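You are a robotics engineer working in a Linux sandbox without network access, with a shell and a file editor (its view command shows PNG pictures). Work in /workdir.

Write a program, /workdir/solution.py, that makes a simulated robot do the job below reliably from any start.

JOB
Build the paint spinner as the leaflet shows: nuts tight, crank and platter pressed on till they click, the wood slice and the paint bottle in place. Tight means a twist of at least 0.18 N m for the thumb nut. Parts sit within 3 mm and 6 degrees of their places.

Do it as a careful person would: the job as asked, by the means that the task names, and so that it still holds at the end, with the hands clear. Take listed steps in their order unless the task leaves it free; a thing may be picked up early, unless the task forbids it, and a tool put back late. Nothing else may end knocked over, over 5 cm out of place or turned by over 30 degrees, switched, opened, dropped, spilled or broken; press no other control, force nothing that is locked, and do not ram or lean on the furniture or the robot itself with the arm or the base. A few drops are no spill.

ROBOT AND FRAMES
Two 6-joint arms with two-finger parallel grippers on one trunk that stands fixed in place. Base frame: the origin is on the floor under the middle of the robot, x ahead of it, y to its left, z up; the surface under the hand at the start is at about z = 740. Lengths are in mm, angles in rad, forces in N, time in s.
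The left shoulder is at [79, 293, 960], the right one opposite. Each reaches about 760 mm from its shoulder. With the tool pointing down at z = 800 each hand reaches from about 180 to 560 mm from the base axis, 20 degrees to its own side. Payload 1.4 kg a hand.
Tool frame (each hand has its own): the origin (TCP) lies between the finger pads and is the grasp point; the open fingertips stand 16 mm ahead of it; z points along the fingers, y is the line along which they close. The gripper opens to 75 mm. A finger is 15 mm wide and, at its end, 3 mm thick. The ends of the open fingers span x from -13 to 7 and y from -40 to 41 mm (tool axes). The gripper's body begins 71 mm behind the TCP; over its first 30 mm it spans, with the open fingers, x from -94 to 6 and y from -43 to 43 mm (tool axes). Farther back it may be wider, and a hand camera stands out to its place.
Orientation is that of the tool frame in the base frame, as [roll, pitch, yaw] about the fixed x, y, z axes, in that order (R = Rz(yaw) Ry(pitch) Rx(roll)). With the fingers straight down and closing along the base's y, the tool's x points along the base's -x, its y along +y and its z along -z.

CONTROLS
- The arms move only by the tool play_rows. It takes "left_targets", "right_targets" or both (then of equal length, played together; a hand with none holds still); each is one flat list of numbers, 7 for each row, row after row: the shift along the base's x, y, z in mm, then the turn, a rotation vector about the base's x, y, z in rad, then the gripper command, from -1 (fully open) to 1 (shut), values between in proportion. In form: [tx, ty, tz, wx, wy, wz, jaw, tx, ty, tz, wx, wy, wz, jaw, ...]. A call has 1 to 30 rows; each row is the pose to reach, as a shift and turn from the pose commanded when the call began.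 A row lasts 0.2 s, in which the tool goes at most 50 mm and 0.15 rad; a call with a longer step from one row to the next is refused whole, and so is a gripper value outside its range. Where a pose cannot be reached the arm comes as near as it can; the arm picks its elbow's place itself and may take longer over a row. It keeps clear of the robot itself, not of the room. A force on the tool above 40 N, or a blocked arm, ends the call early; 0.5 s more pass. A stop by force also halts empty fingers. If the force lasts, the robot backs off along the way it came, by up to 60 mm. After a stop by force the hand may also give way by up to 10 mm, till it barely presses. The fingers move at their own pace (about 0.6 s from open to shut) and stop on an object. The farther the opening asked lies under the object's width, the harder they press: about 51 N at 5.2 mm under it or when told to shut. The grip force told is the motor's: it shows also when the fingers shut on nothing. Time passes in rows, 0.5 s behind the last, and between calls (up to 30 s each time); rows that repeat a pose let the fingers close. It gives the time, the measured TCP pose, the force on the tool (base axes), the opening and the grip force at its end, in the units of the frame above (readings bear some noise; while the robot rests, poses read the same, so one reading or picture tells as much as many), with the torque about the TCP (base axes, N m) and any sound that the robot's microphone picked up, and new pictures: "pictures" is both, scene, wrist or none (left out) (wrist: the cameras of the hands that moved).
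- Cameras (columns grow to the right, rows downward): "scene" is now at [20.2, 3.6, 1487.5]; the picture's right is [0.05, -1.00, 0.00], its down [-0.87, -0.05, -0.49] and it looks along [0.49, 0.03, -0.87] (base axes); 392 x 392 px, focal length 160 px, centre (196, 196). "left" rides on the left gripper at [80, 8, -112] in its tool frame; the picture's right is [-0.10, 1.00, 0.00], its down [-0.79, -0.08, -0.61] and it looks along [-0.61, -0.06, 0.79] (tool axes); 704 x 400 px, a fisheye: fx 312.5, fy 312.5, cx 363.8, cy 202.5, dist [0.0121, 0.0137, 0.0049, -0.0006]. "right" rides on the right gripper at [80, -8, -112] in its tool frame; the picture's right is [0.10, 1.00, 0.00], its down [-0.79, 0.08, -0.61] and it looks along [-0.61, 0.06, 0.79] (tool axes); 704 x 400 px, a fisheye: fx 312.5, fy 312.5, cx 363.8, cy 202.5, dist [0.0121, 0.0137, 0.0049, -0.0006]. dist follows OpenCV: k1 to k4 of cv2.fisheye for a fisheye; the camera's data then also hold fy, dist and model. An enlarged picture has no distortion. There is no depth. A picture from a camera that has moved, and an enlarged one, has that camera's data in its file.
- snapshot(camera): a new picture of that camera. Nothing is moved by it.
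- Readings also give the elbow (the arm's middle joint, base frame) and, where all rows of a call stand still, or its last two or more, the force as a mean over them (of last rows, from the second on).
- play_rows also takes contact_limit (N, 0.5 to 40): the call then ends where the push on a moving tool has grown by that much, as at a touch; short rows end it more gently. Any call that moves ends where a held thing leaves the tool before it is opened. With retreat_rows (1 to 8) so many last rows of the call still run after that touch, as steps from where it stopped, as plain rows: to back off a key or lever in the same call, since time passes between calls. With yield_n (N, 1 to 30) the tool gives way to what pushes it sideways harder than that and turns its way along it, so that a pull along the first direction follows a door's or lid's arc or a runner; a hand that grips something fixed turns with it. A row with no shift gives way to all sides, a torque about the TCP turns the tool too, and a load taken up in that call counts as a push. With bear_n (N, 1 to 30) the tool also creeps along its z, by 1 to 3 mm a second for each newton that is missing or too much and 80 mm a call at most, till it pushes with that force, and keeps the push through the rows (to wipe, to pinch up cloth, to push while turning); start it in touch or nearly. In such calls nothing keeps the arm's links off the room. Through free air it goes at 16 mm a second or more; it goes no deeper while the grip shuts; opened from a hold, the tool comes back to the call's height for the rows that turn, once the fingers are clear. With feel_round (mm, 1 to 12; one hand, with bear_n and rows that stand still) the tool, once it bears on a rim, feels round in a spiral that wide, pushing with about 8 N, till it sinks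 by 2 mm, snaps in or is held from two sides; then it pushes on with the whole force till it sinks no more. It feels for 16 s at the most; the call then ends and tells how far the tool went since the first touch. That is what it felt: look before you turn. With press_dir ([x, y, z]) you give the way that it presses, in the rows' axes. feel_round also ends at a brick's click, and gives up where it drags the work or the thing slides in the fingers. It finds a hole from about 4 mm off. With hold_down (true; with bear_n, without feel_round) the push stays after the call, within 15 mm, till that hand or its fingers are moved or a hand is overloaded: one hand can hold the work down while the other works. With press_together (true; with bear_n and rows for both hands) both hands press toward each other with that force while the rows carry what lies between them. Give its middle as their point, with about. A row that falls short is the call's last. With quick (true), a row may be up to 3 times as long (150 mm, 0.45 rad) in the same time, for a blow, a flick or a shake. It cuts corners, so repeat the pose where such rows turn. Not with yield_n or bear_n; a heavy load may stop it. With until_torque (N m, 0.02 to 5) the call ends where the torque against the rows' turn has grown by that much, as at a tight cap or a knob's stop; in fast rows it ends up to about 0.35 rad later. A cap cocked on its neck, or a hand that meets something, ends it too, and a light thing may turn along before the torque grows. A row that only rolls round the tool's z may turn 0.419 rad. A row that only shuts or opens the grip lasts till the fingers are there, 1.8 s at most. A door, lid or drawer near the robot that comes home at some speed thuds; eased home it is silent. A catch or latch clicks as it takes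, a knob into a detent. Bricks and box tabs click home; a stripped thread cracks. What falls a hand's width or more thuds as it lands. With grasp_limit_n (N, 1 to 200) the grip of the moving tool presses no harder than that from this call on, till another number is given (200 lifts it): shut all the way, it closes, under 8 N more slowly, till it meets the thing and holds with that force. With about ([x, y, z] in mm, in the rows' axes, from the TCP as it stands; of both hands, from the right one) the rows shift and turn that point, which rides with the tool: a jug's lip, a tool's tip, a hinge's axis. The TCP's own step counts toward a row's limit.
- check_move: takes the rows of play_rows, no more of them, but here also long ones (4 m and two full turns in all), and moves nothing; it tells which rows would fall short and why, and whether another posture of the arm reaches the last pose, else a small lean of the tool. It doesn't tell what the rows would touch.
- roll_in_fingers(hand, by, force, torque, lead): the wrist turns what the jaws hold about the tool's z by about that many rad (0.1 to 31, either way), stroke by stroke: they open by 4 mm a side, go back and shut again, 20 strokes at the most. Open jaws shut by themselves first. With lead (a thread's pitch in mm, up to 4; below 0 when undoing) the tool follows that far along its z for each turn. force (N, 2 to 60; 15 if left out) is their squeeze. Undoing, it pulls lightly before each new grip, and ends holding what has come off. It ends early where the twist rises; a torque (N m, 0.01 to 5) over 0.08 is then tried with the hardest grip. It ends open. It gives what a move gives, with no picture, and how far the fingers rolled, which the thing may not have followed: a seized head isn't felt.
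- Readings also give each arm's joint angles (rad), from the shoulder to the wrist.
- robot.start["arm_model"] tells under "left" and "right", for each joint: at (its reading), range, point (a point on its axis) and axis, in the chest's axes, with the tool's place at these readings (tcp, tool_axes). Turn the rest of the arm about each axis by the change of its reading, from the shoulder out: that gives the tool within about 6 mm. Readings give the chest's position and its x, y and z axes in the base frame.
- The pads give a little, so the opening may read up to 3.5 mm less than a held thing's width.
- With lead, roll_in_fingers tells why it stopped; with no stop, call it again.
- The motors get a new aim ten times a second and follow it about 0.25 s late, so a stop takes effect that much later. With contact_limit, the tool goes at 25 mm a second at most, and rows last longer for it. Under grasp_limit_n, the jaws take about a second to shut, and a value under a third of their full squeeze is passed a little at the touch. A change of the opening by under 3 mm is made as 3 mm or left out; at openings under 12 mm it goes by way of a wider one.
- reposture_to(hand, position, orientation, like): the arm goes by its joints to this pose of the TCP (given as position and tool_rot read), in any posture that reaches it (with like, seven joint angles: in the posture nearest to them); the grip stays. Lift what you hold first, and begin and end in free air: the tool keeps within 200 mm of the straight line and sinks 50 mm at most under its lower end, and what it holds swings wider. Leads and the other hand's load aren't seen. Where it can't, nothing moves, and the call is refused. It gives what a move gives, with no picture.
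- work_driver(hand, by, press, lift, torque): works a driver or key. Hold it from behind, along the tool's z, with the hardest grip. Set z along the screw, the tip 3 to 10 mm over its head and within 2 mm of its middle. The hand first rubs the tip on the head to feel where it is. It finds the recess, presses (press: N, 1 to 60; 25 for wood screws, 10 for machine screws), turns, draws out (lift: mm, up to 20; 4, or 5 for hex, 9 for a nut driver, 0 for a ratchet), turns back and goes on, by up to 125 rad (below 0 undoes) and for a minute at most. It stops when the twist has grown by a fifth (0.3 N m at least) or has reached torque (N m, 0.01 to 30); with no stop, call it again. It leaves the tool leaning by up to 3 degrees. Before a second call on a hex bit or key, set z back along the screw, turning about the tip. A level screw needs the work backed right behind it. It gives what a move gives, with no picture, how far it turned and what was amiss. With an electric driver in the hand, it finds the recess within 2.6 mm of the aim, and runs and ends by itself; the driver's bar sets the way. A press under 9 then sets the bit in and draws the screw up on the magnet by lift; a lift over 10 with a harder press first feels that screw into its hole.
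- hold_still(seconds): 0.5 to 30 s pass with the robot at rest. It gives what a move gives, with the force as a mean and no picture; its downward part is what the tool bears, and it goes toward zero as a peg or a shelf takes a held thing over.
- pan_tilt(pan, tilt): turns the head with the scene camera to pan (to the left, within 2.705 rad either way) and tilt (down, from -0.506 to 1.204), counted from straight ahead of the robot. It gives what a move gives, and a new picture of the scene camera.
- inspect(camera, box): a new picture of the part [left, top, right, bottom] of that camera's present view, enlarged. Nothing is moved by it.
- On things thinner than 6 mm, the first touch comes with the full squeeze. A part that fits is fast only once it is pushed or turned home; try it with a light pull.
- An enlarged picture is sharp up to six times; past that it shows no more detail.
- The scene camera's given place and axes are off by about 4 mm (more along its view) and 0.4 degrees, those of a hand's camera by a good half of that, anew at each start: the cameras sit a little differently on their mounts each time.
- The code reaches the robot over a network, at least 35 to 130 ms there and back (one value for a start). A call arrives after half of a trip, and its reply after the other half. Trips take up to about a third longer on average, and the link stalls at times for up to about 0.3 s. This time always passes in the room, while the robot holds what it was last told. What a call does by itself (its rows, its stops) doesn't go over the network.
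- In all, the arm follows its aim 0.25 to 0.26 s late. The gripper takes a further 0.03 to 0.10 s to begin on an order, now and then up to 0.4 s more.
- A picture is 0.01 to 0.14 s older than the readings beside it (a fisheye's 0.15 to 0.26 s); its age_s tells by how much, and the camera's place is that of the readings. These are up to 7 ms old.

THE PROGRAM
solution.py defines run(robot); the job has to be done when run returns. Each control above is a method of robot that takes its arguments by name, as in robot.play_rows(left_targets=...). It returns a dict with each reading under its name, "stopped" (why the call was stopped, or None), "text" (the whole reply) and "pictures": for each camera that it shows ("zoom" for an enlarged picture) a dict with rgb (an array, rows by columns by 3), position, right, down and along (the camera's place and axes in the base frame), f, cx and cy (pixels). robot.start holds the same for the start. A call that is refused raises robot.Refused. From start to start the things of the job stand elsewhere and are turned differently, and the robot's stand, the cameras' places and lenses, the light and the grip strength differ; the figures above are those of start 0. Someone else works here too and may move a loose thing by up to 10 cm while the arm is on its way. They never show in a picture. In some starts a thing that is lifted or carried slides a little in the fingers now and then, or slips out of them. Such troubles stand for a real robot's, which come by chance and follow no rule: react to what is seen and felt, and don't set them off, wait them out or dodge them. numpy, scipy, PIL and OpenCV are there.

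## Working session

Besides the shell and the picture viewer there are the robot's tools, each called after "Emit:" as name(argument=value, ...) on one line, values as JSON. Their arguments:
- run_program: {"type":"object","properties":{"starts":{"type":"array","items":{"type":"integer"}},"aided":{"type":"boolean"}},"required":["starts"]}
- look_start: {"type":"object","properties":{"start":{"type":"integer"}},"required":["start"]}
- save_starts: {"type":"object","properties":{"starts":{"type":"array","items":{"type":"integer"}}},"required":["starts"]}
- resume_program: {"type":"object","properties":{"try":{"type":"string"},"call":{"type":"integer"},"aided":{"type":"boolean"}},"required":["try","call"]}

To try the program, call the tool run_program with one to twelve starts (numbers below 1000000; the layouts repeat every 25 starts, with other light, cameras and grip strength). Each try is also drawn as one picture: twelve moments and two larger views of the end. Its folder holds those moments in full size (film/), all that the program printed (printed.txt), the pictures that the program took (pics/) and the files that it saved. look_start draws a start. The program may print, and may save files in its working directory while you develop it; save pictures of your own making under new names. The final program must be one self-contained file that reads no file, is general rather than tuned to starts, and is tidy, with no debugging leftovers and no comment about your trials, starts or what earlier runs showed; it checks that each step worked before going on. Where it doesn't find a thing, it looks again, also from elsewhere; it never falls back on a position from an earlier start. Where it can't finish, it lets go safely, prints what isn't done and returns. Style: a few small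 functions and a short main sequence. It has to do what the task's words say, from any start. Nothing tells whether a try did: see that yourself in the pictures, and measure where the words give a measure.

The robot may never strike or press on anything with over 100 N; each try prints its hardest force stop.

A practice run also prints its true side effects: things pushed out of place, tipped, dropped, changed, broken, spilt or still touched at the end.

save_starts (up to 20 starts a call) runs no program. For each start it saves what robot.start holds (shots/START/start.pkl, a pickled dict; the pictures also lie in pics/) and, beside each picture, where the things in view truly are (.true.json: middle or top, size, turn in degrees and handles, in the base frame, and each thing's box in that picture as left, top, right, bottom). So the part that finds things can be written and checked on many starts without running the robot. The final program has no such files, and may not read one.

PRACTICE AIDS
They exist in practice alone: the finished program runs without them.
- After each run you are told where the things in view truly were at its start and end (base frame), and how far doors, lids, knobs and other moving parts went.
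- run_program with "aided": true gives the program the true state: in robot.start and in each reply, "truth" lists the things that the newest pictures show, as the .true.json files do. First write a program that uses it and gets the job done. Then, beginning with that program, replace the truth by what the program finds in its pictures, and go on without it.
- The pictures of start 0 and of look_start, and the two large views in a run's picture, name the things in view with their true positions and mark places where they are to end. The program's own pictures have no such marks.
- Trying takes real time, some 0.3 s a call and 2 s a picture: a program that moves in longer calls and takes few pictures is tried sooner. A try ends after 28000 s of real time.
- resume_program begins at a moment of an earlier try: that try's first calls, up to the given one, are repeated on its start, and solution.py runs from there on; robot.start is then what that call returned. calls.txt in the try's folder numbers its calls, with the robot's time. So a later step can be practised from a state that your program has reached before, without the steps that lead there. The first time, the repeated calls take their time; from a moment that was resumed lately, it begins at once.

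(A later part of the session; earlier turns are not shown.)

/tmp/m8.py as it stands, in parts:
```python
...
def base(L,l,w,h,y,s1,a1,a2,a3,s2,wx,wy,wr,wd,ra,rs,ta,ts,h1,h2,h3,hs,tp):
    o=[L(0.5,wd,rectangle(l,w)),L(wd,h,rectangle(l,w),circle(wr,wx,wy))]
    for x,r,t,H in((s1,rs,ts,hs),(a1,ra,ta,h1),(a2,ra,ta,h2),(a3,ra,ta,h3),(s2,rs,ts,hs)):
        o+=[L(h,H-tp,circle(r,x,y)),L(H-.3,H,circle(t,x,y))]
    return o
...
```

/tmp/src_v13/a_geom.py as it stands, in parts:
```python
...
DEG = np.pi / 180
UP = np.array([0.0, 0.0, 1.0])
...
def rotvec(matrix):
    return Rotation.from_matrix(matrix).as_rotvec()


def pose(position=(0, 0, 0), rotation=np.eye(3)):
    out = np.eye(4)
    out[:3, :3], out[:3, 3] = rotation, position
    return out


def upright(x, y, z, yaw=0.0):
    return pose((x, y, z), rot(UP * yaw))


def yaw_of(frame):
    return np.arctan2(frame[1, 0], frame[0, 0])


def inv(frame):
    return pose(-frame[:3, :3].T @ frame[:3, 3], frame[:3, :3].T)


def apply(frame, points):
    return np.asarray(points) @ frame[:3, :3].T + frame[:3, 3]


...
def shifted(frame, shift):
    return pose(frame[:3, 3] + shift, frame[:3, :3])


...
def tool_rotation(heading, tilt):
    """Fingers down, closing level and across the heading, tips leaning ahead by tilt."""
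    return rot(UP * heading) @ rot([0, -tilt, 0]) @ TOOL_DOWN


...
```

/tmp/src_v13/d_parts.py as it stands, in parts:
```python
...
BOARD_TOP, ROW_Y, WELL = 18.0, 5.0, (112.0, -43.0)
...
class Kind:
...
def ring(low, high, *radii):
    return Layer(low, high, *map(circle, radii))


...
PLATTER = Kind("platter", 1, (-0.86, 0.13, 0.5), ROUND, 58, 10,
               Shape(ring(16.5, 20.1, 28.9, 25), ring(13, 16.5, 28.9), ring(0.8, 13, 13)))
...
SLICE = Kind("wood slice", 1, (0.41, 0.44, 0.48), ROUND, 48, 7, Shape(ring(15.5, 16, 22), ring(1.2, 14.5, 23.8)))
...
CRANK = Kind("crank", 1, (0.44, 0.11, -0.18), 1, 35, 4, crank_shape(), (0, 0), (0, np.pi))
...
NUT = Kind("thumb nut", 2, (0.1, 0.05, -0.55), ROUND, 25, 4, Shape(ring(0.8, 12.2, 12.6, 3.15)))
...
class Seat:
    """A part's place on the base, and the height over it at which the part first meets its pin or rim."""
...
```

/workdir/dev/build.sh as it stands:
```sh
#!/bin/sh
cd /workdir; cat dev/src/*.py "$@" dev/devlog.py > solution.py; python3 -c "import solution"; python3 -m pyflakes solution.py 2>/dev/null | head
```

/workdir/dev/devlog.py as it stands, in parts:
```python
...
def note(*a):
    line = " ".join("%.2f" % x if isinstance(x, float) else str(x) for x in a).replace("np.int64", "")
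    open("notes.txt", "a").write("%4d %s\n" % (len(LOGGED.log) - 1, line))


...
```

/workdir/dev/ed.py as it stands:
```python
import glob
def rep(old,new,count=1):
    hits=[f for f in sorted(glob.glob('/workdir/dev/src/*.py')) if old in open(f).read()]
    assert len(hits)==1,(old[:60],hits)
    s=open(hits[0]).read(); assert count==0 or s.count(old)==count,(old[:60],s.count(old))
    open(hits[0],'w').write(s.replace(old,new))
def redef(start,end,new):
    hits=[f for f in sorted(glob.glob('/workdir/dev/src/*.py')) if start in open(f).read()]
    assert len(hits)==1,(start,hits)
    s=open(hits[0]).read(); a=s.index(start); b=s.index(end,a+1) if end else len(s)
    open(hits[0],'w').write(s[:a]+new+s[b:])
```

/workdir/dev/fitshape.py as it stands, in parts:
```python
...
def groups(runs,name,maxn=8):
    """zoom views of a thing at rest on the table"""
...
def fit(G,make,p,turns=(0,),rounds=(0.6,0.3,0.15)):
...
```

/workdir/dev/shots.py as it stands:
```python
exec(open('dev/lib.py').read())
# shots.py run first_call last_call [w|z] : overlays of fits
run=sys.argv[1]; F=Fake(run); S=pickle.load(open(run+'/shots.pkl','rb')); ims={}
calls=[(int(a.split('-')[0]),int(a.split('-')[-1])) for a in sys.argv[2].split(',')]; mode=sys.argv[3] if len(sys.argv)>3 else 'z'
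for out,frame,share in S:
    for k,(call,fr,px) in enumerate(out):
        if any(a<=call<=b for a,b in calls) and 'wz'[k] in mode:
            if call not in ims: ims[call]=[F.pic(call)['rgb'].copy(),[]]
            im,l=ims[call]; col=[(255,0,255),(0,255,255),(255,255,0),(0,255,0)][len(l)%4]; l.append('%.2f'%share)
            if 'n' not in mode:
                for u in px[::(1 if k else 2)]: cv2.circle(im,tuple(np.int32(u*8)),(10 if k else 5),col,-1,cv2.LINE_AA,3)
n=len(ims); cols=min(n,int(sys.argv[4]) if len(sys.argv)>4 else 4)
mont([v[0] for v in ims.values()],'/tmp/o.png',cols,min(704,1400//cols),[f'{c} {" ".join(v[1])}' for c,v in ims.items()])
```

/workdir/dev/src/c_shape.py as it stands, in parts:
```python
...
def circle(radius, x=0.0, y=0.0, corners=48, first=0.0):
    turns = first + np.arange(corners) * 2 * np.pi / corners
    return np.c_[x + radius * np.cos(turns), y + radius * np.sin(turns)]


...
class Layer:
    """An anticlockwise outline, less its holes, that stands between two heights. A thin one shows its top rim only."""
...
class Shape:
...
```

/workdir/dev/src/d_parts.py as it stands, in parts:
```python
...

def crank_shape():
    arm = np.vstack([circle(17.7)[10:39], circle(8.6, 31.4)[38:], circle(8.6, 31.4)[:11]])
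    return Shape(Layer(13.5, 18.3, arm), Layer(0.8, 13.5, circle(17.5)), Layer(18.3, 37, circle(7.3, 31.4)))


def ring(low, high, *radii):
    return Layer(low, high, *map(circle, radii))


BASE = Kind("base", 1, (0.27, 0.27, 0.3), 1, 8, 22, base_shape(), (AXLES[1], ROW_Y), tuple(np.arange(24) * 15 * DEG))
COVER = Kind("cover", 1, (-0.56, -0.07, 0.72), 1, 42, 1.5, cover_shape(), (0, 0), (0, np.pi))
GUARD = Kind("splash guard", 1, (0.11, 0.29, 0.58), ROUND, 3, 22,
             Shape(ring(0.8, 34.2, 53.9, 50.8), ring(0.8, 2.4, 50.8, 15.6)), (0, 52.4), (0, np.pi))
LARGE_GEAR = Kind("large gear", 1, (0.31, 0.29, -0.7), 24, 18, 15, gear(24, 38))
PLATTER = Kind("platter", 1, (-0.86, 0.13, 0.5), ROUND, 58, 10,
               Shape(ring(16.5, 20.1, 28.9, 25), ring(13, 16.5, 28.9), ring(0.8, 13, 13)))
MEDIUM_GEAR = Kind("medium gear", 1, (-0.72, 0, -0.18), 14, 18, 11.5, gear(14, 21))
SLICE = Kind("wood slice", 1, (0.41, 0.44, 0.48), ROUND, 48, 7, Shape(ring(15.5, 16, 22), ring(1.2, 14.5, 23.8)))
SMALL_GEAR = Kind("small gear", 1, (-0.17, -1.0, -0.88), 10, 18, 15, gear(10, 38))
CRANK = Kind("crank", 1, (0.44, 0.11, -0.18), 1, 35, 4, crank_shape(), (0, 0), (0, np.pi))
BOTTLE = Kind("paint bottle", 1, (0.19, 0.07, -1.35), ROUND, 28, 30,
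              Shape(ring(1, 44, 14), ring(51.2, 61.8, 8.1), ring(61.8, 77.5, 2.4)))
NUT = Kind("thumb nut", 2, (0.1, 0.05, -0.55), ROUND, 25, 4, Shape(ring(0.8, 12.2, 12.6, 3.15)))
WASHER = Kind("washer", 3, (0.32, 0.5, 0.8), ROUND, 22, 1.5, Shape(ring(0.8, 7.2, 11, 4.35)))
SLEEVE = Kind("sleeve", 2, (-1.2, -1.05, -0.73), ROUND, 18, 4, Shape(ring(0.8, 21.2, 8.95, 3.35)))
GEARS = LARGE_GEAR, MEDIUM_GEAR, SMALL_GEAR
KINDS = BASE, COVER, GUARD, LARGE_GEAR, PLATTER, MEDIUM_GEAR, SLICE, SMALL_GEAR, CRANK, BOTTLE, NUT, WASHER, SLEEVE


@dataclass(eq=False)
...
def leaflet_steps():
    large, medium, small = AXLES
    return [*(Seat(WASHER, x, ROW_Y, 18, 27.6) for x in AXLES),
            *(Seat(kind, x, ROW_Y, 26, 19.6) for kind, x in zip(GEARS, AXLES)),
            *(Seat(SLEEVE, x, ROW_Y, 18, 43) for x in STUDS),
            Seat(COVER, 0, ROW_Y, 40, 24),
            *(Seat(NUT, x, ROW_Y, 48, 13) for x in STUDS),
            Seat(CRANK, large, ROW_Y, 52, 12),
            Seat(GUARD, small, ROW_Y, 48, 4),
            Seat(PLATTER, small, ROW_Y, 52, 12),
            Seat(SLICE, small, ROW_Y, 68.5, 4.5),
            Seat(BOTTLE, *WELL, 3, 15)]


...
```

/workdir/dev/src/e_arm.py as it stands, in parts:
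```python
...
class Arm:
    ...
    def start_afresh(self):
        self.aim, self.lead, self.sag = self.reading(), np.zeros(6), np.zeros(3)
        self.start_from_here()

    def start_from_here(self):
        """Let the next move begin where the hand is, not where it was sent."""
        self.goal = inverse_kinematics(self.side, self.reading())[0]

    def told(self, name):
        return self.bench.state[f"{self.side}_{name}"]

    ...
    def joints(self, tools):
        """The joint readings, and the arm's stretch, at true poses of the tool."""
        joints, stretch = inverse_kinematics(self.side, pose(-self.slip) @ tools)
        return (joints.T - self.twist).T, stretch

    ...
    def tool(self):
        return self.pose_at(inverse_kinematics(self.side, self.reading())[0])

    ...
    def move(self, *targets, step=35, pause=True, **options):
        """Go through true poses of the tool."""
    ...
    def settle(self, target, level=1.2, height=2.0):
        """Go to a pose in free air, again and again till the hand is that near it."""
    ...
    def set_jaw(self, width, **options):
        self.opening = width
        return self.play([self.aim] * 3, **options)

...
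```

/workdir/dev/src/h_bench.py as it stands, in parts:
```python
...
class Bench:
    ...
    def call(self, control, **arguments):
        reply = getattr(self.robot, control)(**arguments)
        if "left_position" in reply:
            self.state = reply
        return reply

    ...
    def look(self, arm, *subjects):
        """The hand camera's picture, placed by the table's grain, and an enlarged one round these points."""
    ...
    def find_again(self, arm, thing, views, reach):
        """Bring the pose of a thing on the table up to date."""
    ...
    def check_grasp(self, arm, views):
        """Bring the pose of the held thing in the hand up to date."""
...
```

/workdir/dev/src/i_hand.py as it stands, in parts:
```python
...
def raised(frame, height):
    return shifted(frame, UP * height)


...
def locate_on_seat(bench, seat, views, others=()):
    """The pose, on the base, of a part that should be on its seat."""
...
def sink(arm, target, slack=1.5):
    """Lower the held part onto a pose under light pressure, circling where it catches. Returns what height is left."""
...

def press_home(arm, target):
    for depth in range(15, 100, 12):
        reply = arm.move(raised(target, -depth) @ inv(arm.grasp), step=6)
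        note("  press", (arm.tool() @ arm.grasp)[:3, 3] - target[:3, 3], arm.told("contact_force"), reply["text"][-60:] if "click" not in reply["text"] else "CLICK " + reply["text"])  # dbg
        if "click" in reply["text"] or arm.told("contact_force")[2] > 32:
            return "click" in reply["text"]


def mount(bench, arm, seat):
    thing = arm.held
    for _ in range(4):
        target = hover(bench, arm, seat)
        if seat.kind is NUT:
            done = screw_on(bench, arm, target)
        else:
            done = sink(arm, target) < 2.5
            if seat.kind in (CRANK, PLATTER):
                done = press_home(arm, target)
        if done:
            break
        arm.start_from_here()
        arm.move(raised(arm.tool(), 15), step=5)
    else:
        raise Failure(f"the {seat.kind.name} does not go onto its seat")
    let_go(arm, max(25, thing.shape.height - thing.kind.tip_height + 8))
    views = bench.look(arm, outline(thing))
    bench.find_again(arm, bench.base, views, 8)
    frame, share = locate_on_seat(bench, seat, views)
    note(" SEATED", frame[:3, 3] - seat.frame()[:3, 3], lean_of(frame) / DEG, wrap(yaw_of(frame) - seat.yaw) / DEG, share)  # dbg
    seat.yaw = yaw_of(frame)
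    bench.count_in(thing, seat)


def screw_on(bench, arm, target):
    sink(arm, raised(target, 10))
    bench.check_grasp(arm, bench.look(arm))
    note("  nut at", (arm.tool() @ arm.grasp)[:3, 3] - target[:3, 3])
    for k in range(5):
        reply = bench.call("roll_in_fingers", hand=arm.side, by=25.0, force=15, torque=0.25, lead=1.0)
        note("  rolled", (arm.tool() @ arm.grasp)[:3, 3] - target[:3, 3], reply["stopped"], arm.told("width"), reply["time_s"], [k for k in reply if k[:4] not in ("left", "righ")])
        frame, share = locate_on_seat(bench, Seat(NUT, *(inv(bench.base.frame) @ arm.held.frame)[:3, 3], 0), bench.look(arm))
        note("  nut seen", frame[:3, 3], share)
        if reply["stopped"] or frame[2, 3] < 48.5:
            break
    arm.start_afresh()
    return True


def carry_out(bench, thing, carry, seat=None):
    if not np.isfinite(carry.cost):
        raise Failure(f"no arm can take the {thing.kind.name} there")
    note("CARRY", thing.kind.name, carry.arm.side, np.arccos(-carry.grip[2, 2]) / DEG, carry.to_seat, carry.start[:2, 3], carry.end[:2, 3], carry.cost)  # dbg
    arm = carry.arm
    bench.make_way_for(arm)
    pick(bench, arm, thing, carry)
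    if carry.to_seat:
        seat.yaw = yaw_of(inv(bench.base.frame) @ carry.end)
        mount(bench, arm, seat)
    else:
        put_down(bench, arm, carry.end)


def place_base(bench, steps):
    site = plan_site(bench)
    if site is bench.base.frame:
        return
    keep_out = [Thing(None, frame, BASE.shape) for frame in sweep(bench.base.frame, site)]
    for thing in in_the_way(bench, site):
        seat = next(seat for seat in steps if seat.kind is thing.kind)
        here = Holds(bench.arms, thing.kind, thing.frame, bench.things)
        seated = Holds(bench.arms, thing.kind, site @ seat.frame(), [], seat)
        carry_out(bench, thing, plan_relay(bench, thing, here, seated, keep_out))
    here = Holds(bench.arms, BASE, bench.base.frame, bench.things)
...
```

View /tmp/o.png

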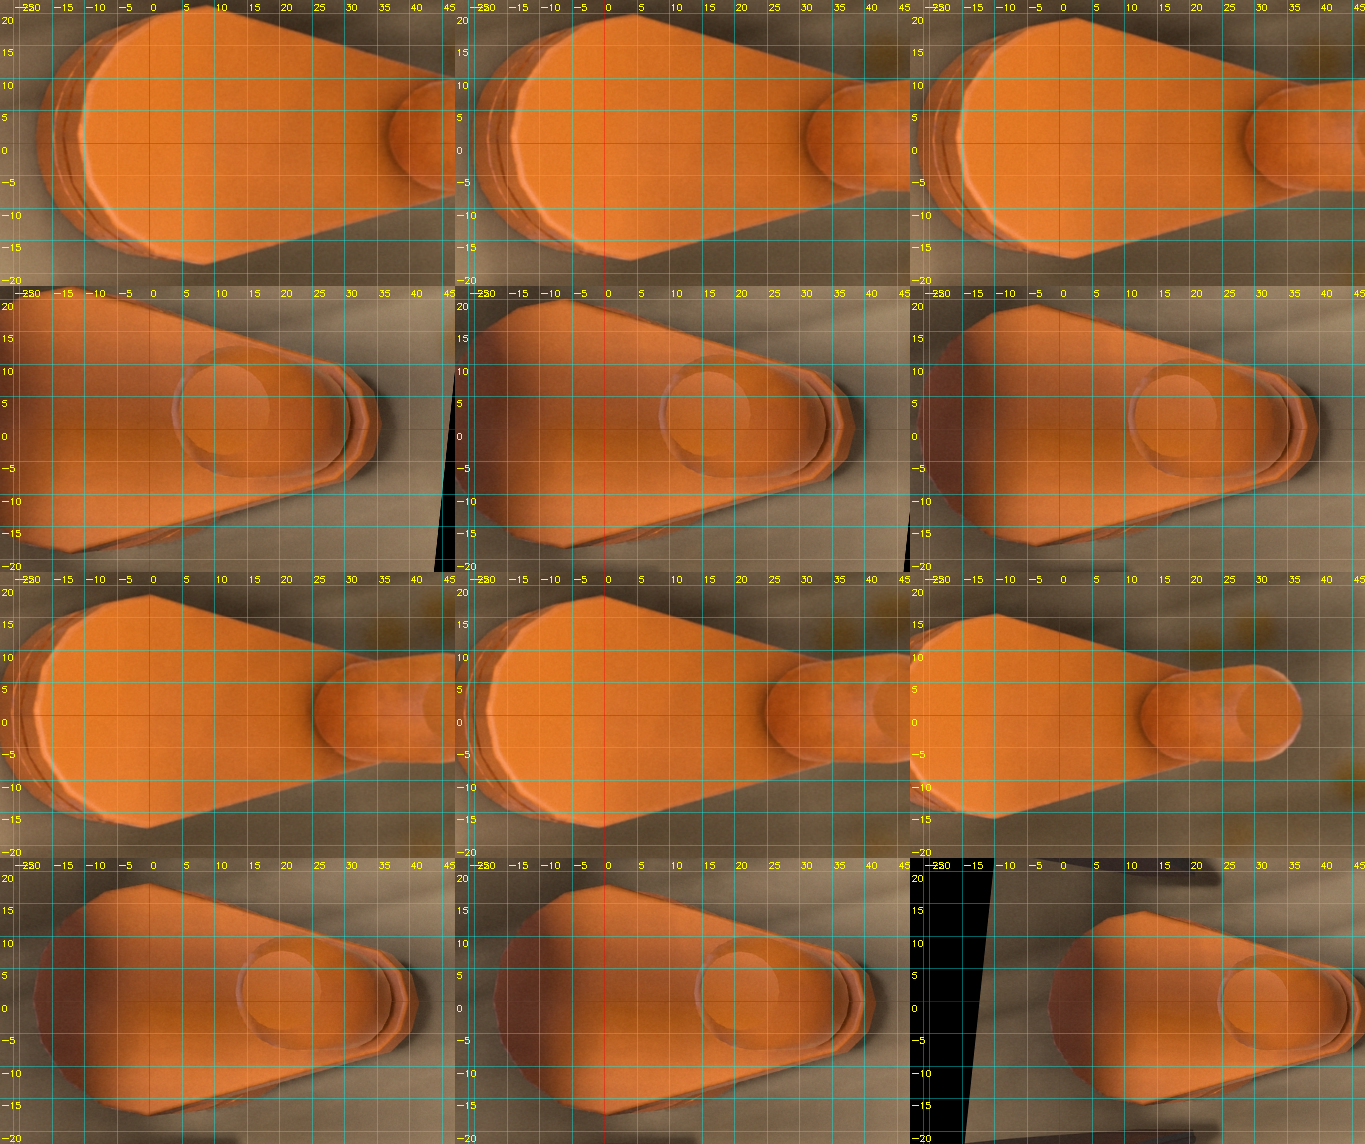

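```bash
cd /workdir; cat > /tmp/e.py <<'E'
exec(open('dev/ed.py').read())
redef('def crank_shape','BASE = Kind','''def ring(low, high, *radii):
    return Layer(low, high, *map(circle, radii))


def tube(height, outer, inner):
    return Shape(ring(0.65, height - 0.75, outer, inner), ring(height - 0.7, height, outer - 0.6, inner + 0.65))


def nut_shape():
    def dodecagons(*radii):
        return [circle(radius, corners=12, first=15 * DEG) for radius in radii]

    return Shape(Layer(4.5, 12.3, *dodecagons(13, 3.3)), Layer(12.3, 13, *dodecagons(12.4, 3.9)))


def crank_shape():
    def arm(bevel):
        return np.vstack([circle(18 - bevel, corners=12)[3:10], circle(9 - bevel, 31, corners=12)[[10, 11, 0, 1, 2]]])

    handle = [Layer(z - 1, z, circle(radius, 31)) for z, radius in ((19.3, 6.1), (35.5, 7.4), (39, 4.95))]
    return Shape(Layer(12.5, 18.3, arm(0)), Layer(18.3, 19, arm(0.65)), ring(0.7, 8.6, 17.9), *handle)


''')
rep('CRANK = Kind("crank", 1, (0.44, 0.11, -0.18), 1, 35, 4,','CRANK = Kind("crank", 1, (0.44, 0.11, -0.18), 1, 36, 4,')
rep('ROUND, 25, 4, Shape(ring(0.8, 12.2, 12.6, 3.15)))','12, 25.5, 5.5, nut_shape())')
rep('Shape(ring(0.8, 7.2, 11, 4.35)))','tube(8, 11, 4.35))')
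rep('Shape(ring(0.8, 21.2, 8.95, 3.35)))','tube(22, 9, 3.35))')
rep('Seat(CRANK, large, ROW_Y, 52, 12)','Seat(CRANK, large, ROW_Y, 55, 9)')
rep('Seat(PLATTER, small, ROW_Y, 52, 12)','Seat(PLATTER, small, ROW_Y, 55, 9)')
rep('Seat(SLICE, small, ROW_Y, 68.5, 4.5)','Seat(SLICE, small, ROW_Y, 71.5, 4.5)')
redef('def press_home','def mount','''def press_home(arm, target):
    """Push the held part straight down, harder and harder, till it snaps on."""
    push = -12 * UP
    while push[2] > -110:
        try:
            arm.move(shifted(target, push) @ inv(arm.grasp), step=3)
        except Failure:
            note("  press stopped")  # dbg
            return "snap" in arm.bench.state["text"]
        force = np.array(arm.told("contact_force"))
        note("  press", push, (arm.tool() @ arm.grasp)[:3, 3] - target[:3, 3], rotvec((inv(target) @ arm.tool() @ arm.grasp)[:3, :3]) / DEG, force, arm.told("moment"))  # dbg
        if "snap" in arm.bench.state["text"]:
            return True
        push += [*(0.9 * force[:2]), -np.clip(37 - force[2], 2, 10)]
    return False


''')
redef('def screw_on','def carry_out','''def screw_on(bench, arm, target):
    if sink(arm, raised(target, 6)) > 2.5:
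        return False
    arm.start_from_here()
    arm.move(arm.tool())
    bench.check_grasp(arm, bench.look(arm))
    note("  nut at", (arm.tool() @ arm.grasp)[:3, 3] - target[:3, 3], arm.told("contact_force"), arm.told("joint angles")[-1])
    seat = Seat(NUT, *(inv(bench.base.frame) @ raised(target, 6))[:3, 3], 0)
    def see():
        views = bench.look(arm, apply(target, NUT.shape.hull))
        bench.find_again(arm, bench.base, views, 8)
        best = max((locate_on_seat(bench, Seat(NUT, seat.x, seat.y, z, 0), views) for z in (48, 50, 52, 54)), key=lambda e: e[1])
        note("  nut seen", best[0][:3, 3], yaw_of(best[0]) / DEG, best[1], "base yaw", yaw_of(bench.base.frame) / DEG)
        return best[0][2, 3]
    thing, arm.held = arm.held, None
    for k in range(6):
        reply = bench.call("roll_in_fingers", hand=arm.side, by=12.0 if k == 0 else 31, force=15, torque=0.25, lead=1.0)
        note("  rolled", (arm.tool() @ arm.grasp)[:3, 3] - target[:3, 3], reply["stopped"], arm.told("width"), reply["time_s"], arm.told("joint angles")[-1])
        z = see()
        if reply["stopped"] and z < 49:
            break
    arm.start_afresh()
    arm.opening = 39
    nut = bench.base.frame @ upright(seat.x, seat.y, 48)
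    grip = pose(nut[:3, 3] + UP * 21.5, tool_rotation(arm.joints(arm.tool())[0][0], 0))
    arm.settle(grip, 1.5, 2)
    arm.set_jaw(0, grasp_limit_n=200)
    see()
    for k in range(1, 9):
        arm.move(grip @ upright(0, 0, 0, 0.05 * k))
        note("  turn", 0.05 * k / DEG, rotvec((inv(grip) @ arm.tool())[:3, :3]) / DEG, np.array(arm.told("moment")) * 10, arm.told("contact_force"))
        if k % 2 == 0: see()
        if abs(arm.told("moment")[2]) > 0.6: break
    arm.held = thing
    arm.grasp = inv(arm.tool()) @ nut
    return True


''')
E
python3 /tmp/e.py; dev/build.sh; python3 - <<'E'
exec(open('/workdir/dev/fitshape.py').read())
G=groups(['runs/015_start20'],'crank')
def crank(): return CRANK.shape
fit(G,crank,{},rounds=(0.1,))
E
```

```text
0.5952651546538865
0.598 {}
```

Emit:
resume_program(try="015_start20", call=386)

```text
start 20: the program ran to its end; ended at 1540 s after 297 calls; force stops 0; side effects: spin nut0 is still touched; spin cover is still touched; picture: runs/016_start20/film.png
truly, at the start (base frame, mm): spinner base middle [483.0, 150.0, 770.0], turned -80.0 degrees; thick washer middle [451.0, 435.0, 744.0], turned -100.0 degrees; large gear middle [576.0, 407.0, 759.0], turned 97.0 degrees; thick washer middle [312.0, 235.0, 744.0], turned -127.0 degrees; medium gear middle [357.0, 375.0, 750.0], turned -177.0 degrees; thick washer middle [375.0, 527.0, 744.0], turned -86.0 degrees; small gear middle [618.0, 125.0, 759.0], turned 69.0 degrees; spacer sleeve middle [361.0, 294.0, 751.0], turned -2.0 degrees; spacer sleeve middle [498.0, 373.0, 751.0], turned 96.0 degrees; gear cover middle [352.0, 63.0, 746.0], turned -90.0 degrees; splash guard middle [522.0, -103.0, 757.0], turned -65.0 degrees; bare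 wood slice middle [392.0, -353.0, 748.0], turned -73.0 degrees; paint dropper bottle middle [481.0, -277.0, 779.0], turned 76.0 degrees; thumb nut middle [430.0, -273.0, 746.0], turned -95.0 degrees; thumb nut middle [537.0, -311.0, 746.0], turned -168.0 degrees; crank middle [383.0, -188.0, 759.0], turned 75.0 degrees
truly, at the end (base frame, mm): spinner base middle [410.0, 144.0, 770.0], turned -75.0 degrees; large gear middle [399.0, 204.0, 785.0], turned -17.0 degrees; medium gear middle [416.0, 139.0, 776.0], turned 163.0 degrees; small gear middle [427.0, 99.0, 785.0], turned 56.0 degrees; spacer sleeve middle [447.0, 28.0, 769.0], turned 80.0 degrees; gear cover middle [414.0, 147.0, 787.0], turned -75.0 degrees; splash guard middle [522.0, -103.0, 757.0], turned -65.0 degrees; bare wood slice middle [392.0, -353.0, 748.0], turned -73.0 degrees; paint dropper bottle middle [481.0, -277.0, 779.0], turned 76.0 degrees; thumb nut middle [446.0, 28.0, 800.0], turned -164.0 degrees; thumb nut middle [383.0, 264.0, 800.0], turned 70.0 degrees; crank middle [383.0, -188.0, 759.0], turned 75.0 degrees; platter middle [295.0, -202.0, 750.0], turned -124.0 degrees; leaflet middle [778.0, 118.0, 873.0], turned -92.0 degrees
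, seat)
    ~~~~~~~~^^^^^^^^^^^^^
  File "solution.py", line 1448, in fit_part
    carry_out(bench, thing, carry, seat)
    ~~~~~~~~~^^^^^^^^^^^^^^^^^^^^^^^^^^^
  File "solution.py", line 1422, in carry_out
    mount(bench, arm, seat)
    ~~~~~^^^^^^^^^^^^^^^^^^
  File "solution.py", line 1355, in mount
    done = screw_on(bench, arm, target)
  File "solution.py", line 1393, in screw_on
    z = see()
  File "solution.py", line 1385, in see
    bench.find_again(arm, bench.base, views, 8)
    ~~~~~~~~~~~~~~~~^^^^^^^^^^^^^^^^^^^^^^^^^^^
  File "solution.py", line 1200, in find_again
    raise Failure(f"the {thing.kind.name} is not where it was")
<run_path>.Failure: the base is not where it was

real time 1561, cpu 223
```

```bash
cd /workdir; grep -v "settle\|fix \|see " runs/016_start20/notes.txt | grep -v "^  \+[A-Za-z~^]" | cut -c1-190 | tail -90
```

```text
  88   TEXT fingers rolled: 0.0 | strokes: 0 | stopped: the jaws are shut, and hold nothing
  88   rolled [28.4 10.9 -5.5] the jaws are shut, and hold nothing 0.00 952.30 0.26
  91   nut seen [-122.5    5.6   53.9] 4.49 0.77 base yaw -99.80
  92   TEXT fingers rolled: 0.0 | strokes: 0 | stopped: the jaws are shut, and hold nothing
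  92   rolled [28.5 10.9 -5.6] the jaws are shut, and hold nothing 0.00 960.40 0.26
  95   nut seen [-122.5    5.6   53.7] 4.61 0.77 base yaw -99.81
 103   nut seen [-122.7    5.1   54.4] 2.18 0.86 base yaw -99.50
 104   turn 2.86 [-0.3  2.   2.6] [ 0.6 -0.4  0.9] [-2.8, 0.0, 0.7]
 105   turn 5.73 [-0.3  2.   5.5] [ 0.8 -0.5  0.6] [-1.4, 1.2, 0.8]
 108   nut seen [-122.8    5.1   54.5] -2.40 0.86 base yaw -99.55
 109   turn 8.59 [-0.3  2.2  8.5] [ 1.4 -1.7  0.5] [-2.5, 0.2, -0.3]
 110   turn 11.46 [-0.4  2.3 11.2] [ 0.5 -0.7  0.4] [-2.8, 0.6, -0.4]
 113   nut seen [-122.8    5.3   54.3] -8.07 0.83 base yaw -99.58
 114   turn 14.32 [-0.5  2.3 14. ] [-0.8 -1.5  0.4] [0.1, 1.7, 0.1]
 115   turn 17.19 [-0.6  2.2 17. ] [-1.4 -0.4  0.4] [1.9, 2.6, 0.9]
 118   nut seen [-122.8    5.3   54. ] -14.81 0.84 base yaw -99.58
 119   turn 20.05 [-0.7  2.4 19.9] [-1.4 -0.8  0.3] [2.0, 1.0, 1.2]
 120   turn 22.92 [-0.7  2.6 22.9] [-0.4 -0.2  0.7] [1.6, 0.8, 2.3]
 123   nut seen [-122.5    5.3   53.8] 9.04 0.85 base yaw -99.62
 128  SEATED [-0.4  0.   1.9] 4.03 1.96 0.42
 129 CHECKPOINT 10 resume call 515
 129 CARRY thumb nut right 20.00 False [ 429.  -277.9] [340. -60.] 7.55
 142  width 23.40 55.10 [0.7, -0.7, 0.1]
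 145  picked [-1.9  0.7 -1.7] [ 3.5 -0.4  9.6]
 149   grasp [-0.8 -0.   1. ] [ 0.4 -0.9 -0.2] 0.87 23.40
 156 CARRY thumb nut left 0.00 True [338.3 -61.5] [432.   42.9] 1.34
 173  width 23.00 54.90 [1.1, -1.6, 0.4]
 176  picked [-1.5 -0.  -4.1] [-0.4 -3.3  6.9]
 180   grasp [-0.  -0.1  0.3] [0.3 0.6 0.5] 0.85 23.00
 180  hover [ 4.6 -0.5 20.3] [-1.3  2.6 -0.7]
 186   grasp [ 0.1  0.  -0.2] [ 0.1 -0.   0.2] 0.86 23.00
 186  hover [-1.9 -0.4  4.6] [-1.1  3.2 -0.4]
 191   grasp [ 0.  0. -0.] [0.  0.  0.1] 0.86 23.00
 191  hover [-1.4 -0.7  4.2] [-1.2  3.  -0.4]
 195   grasp [ 0. -0. -0.] [0. 0. 0.] 0.86 23.00
 195  hover [-1.2 -1.   4.3] [-1.  3. -0.]
 197   sink 6.20 [-0.6 -0.7] [3.2, -2.2, 5.4]
 198   sink 5.75 [-0.5 -0.6] [3.5, -1.2, 7.6]
 200   circled 6.75 [-0.7 -1.3] [4.8, -2.7, 4.2]
 205   grasp [-0.  0.  0.] [-0.1  0.1 -0. ] 0.85 23.00
 205  hover [-0.2 -1.4 22.2] [-0.6  2.8 -0.3]
 210   grasp [-0. -0.  0.] [ 0.  -0.1 -0. ] 0.84 23.00
 210  hover [-1.6 -1.7  5.1] [-0.7  3.  -0.2]
 214   grasp [-0.  -0.   0.1] [0.1 0.  0.1] 0.86 23.00
 214  hover [ 0.3 -1.3  7.4] [-0.7  2.6 -0.3]
 221   grasp [ 0.   0.  -0.1] [-0.  0.  0.] 0.85 23.00
 221  hover [-1.3 -0.9  6.6] [-0.7  3.  -0.2]
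 223   sink 6.48 [-1.8  0.4] [4.4, -2.4, 7.3]
 224   sink 5.96 [-1.8  0.4] [2.7, -1.3, 7.2]
 226   circled 6.43 [-2.5 -0.5] [-1.2, 1.4, 3.5]
 231   grasp [-0.1 -0.  -0. ] [-0.  -0.1 -0. ] 0.85 23.00
 231  hover [-3.2 -1.  16.6] [-0.9  3.2  0. ]
 236   grasp [ 0.1  0.  -0.1] [-0.  -0.  -0.1] 0.85 23.00
 236  hover [-1.6 -0.7  5.7] [-0.8  2.8  0.2]
 243   grasp [-0. -0.  0.] [ 0.  -0.  -0.1] 0.87 23.00
 243  hover [-2.1 -0.3  4.1] [-0.7  3.2  0.1]
 249   grasp [-0.1 -0.   0.1] [-0. -0.  0.] 0.85 23.00
 249  hover [-0.3 -0.1  6.8] [-0.7  2.7  0.1]
 251   sink 6.58 [-0.5 -0.2] [3.3, -0.2, 4.5]
 252   sink 5.96 [-0.3 -0.2] [3.0, -2.8, 7.3]
 254   circled 4.14 [ 1.9 -0.1] [5.9, -4.7, 1.0]
 255   sink 2.93 [ 1.5 -0.9] [2.2, -1.8, 6.5]
 257   circled 3.64 [ 1.7 -0.8] [5.7, -3.2, 2.7]
 262   grasp [-0.7 -0.   3.9] [ 0.2 -2.8  0. ] 0.82 23.00
 262  hover [-7.3 -0.  15.6] [-0.6  0.5 -1.3]
 269   grasp [-0.1  0.  -0. ] [-0.  -0.3  0.1] 0.83 23.00
 269  hover [-0.1 -0.1 12.9] [-0.5  0.7 -0.8]
 270   sink 8.15 [-1.6 -0.6] [0.2, -0.5, -0.6]
 271   sink 6.30 [-1.5 -0.9] [0.5, -0.9, 4.1]
 273   circled 0.13 [ 0.8 -0.2] [-2.8, 1.6, -1.4]
 277   grasp [-0.1 -0.1  0. ] [ 0.3 -0.5 -0. ] 0.81 23.00
 277   nut at [ 1.3 -0.4  6.2] [-2.2, 1.1, -2.4] 0.02
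 278   TEXT fingers rolled: 1.798 | strokes: 5 | stopped: the arm has no room for the strokes
 278   rolled [-1.7 -0.5  4.7] the arm has no room for the strokes 25.70 1308.00 -1.97
 281   nut seen [122.    5.4  53.4] -13.74 0.86 base yaw -98.00
 282   TEXT fingers rolled: 0.035 | strokes: 2 | stopped: the arm has no room for the strokes
 282   rolled [-0.5 -4.3 11.4] the arm has no room for the strokes 24.60 1369.70 -1.83
 285   nut seen [122.    5.4  53.1] -15.00 0.89 base yaw -97.91
 286   TEXT fingers rolled: 0.035 | strokes: 2 | stopped: the arm has no room for the strokes
 286   rolled [ 0.2 -2.1  7.6] the arm has no room for the strokes 24.60 1432.20 -1.94
 289   nut seen [122.3   5.2  53.1] 4.59 0.90 base yaw -97.73
 290   TEXT fingers rolled: 0.035 | strokes: 3
 290   rolled [-0.4 -2.  -2.9] None 74.90 1522.20 -2.05
 293   nut seen [121.9   5.1  53.6] -0.04 0.90 base yaw -99.32
 294   TEXT fingers rolled: 0.0 | strokes: 0 | stopped: the jaws are shut, and hold nothing
 294   rolled [ 2.5 -4.1 -3.3] the jaws are shut, and hold nothing 34.70 1537.70 -2.05
 297 Traceback (most recent call last):
    _run(LOGGED)
<run_path>.Failure: the base is not where it was
```

```bash
cd /workdir; grep -v "settle\|fix \|see " runs/016_start20/notes.txt | grep -v "^  \+[A-Za-z~^]" | cut -c1-190 | head -34; python3 dev/shots.py runs/016_start20 70-88,103,123,156,170,176,186,262,277-285 z 5; sed -n '450,480p' runs/016_start20/calls.txt | tr '\n' ';'
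```

```text
   0 RESUMED 9 0.40
  13 survey 9 [450.1 166.1] -99.97
  14 CHECKPOINT 9 resume call 400
  14 CARRY thumb nut right 10.00 False [ 535.8 -315.9] [340. -60.] 7.20
  28  width 23.00 54.70 [-0.9, 0.0, 0.3]
  31  picked [-2.  -0.2 -2.3] [-1.5 -0.2 -8.2]
  35   grasp [-0.2  0.   0.3] [ 0.  -0.2 -0.1] 0.92 23.00
  42 CARRY thumb nut left 0.00 True [335.9 -61.8] [476.2 285.4] 1.34
  55  width 23.80 54.90 [1.7, -1.6, 1.5]
  58  picked [-1.4 -0.1 -1.3] [-0.1 -0.2 -5.6]
  62   grasp [-0.3 -0.1  0.3] [ 0.5 -0.1  0.2] 0.88 23.40
  62  hover [ 2.9 -2.9 24.1] [-1.3 -1.  -0.4]
  66   grasp [ 0.3  0.1 -0.5] [-0.1  0.2 -0.1] 0.87 23.40
  66  hover [-0.4  0.6  4. ] [-0.1  0.5  0.4]
  67   sink -0.97 [-0.   0.7] [0.6, -0.4, 3.0]
  71   grasp [ 0.1  0.  -0.1] [-0.3 -0.3 -0.5] 0.86 23.40
  71   nut at [-0.3  0.2  5.5] [-2.2, 0.0, 0.4] -0.24
  72   TEXT fingers rolled: 2.775 | strokes: 4
  72   rolled [ 1.5 -2.7 -6. ] None 74.90 740.50 -1.88
  75   nut seen [-122.4    4.5   53.6] 0.72 0.85 base yaw -100.61
  76   TEXT fingers rolled: 0.0 | strokes: 0 | stopped: the grip shut on nothing
  76   rolled [ 5.4 -4.7 -3.5] the grip shut on nothing 23.80 793.30 -0.55
  79   nut seen [-122.2    4.9   52.8] -0.63 0.88 base yaw -100.37
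  80   TEXT fingers rolled: 1.1 | strokes: 4 | stopped: the twist at the wrist rose to the torque asked for
  80   rolled [ 1.2 -1.4 -7.2] the twist at the wrist rose to the torque asked for 74.50 887.40 -1.65
  83   nut seen [-122.     5.8   53.7] -1.52 0.87 base yaw -100.02
  84   TEXT fingers rolled: 0.0 | strokes: 0 | stopped: the grip shut on nothing
  84   rolled [27.8 10.2 -5.2] the grip shut on nothing 0.00 943.50 0.26
  87   nut seen [-122.6    5.5   54.1] 4.51 0.77 base yaw -99.84
  88   TEXT fingers rolled: 0.0 | strokes: 0 | stopped: the jaws are shut, and hold nothing
  88   rolled [28.4 10.9 -5.5] the jaws are shut, and hold nothing 0.00 952.30 0.26
  91   nut seen [-122.5    5.6   53.9] 4.49 0.77 base yaw -99.80
  92   TEXT fingers rolled: 0.0 | strokes: 0 | stopped: the jaws are shut, and hold nothing
  92   rolled [28.5 10.9 -5.6] the jaws are shut, and hold nothing 0.00 960.40 0.26
450 659.3 s hold_still;451 659.4 s snapshot;452 660.9 s inspect;453 668.0 s play_rows;454 669.0 s play_rows;455 670.1 s hold_still;456 670.2 s snapshot;457 671.6 s inspect;458 740.5 s roll_in_fingers;459 741.5 s hold_still;460 741.6 s snapshot;461 743.1 s inspect;462 793.3 s roll_in_fingers;463 794.4 s hold_still;464 794.4 s snapshot;465 795.8 s inspect;466 887.4 s roll_in_fingers;467 888.5 s hold_still;468 888.6 s snapshot;469 890.0 s inspect;470 943.5 s roll_in_fingers;471 944.5 s hold_still;472 944.6 s snapshot;473 946.1 s inspect;474 952.3 s roll_in_fingers;475 953.4 s hold_still;476 953.4 s snapshot;477 954.7 s inspect;478 960.4 s roll_in_fingers;479 961.5 s hold_still;480 961.6 s snapshot;
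```

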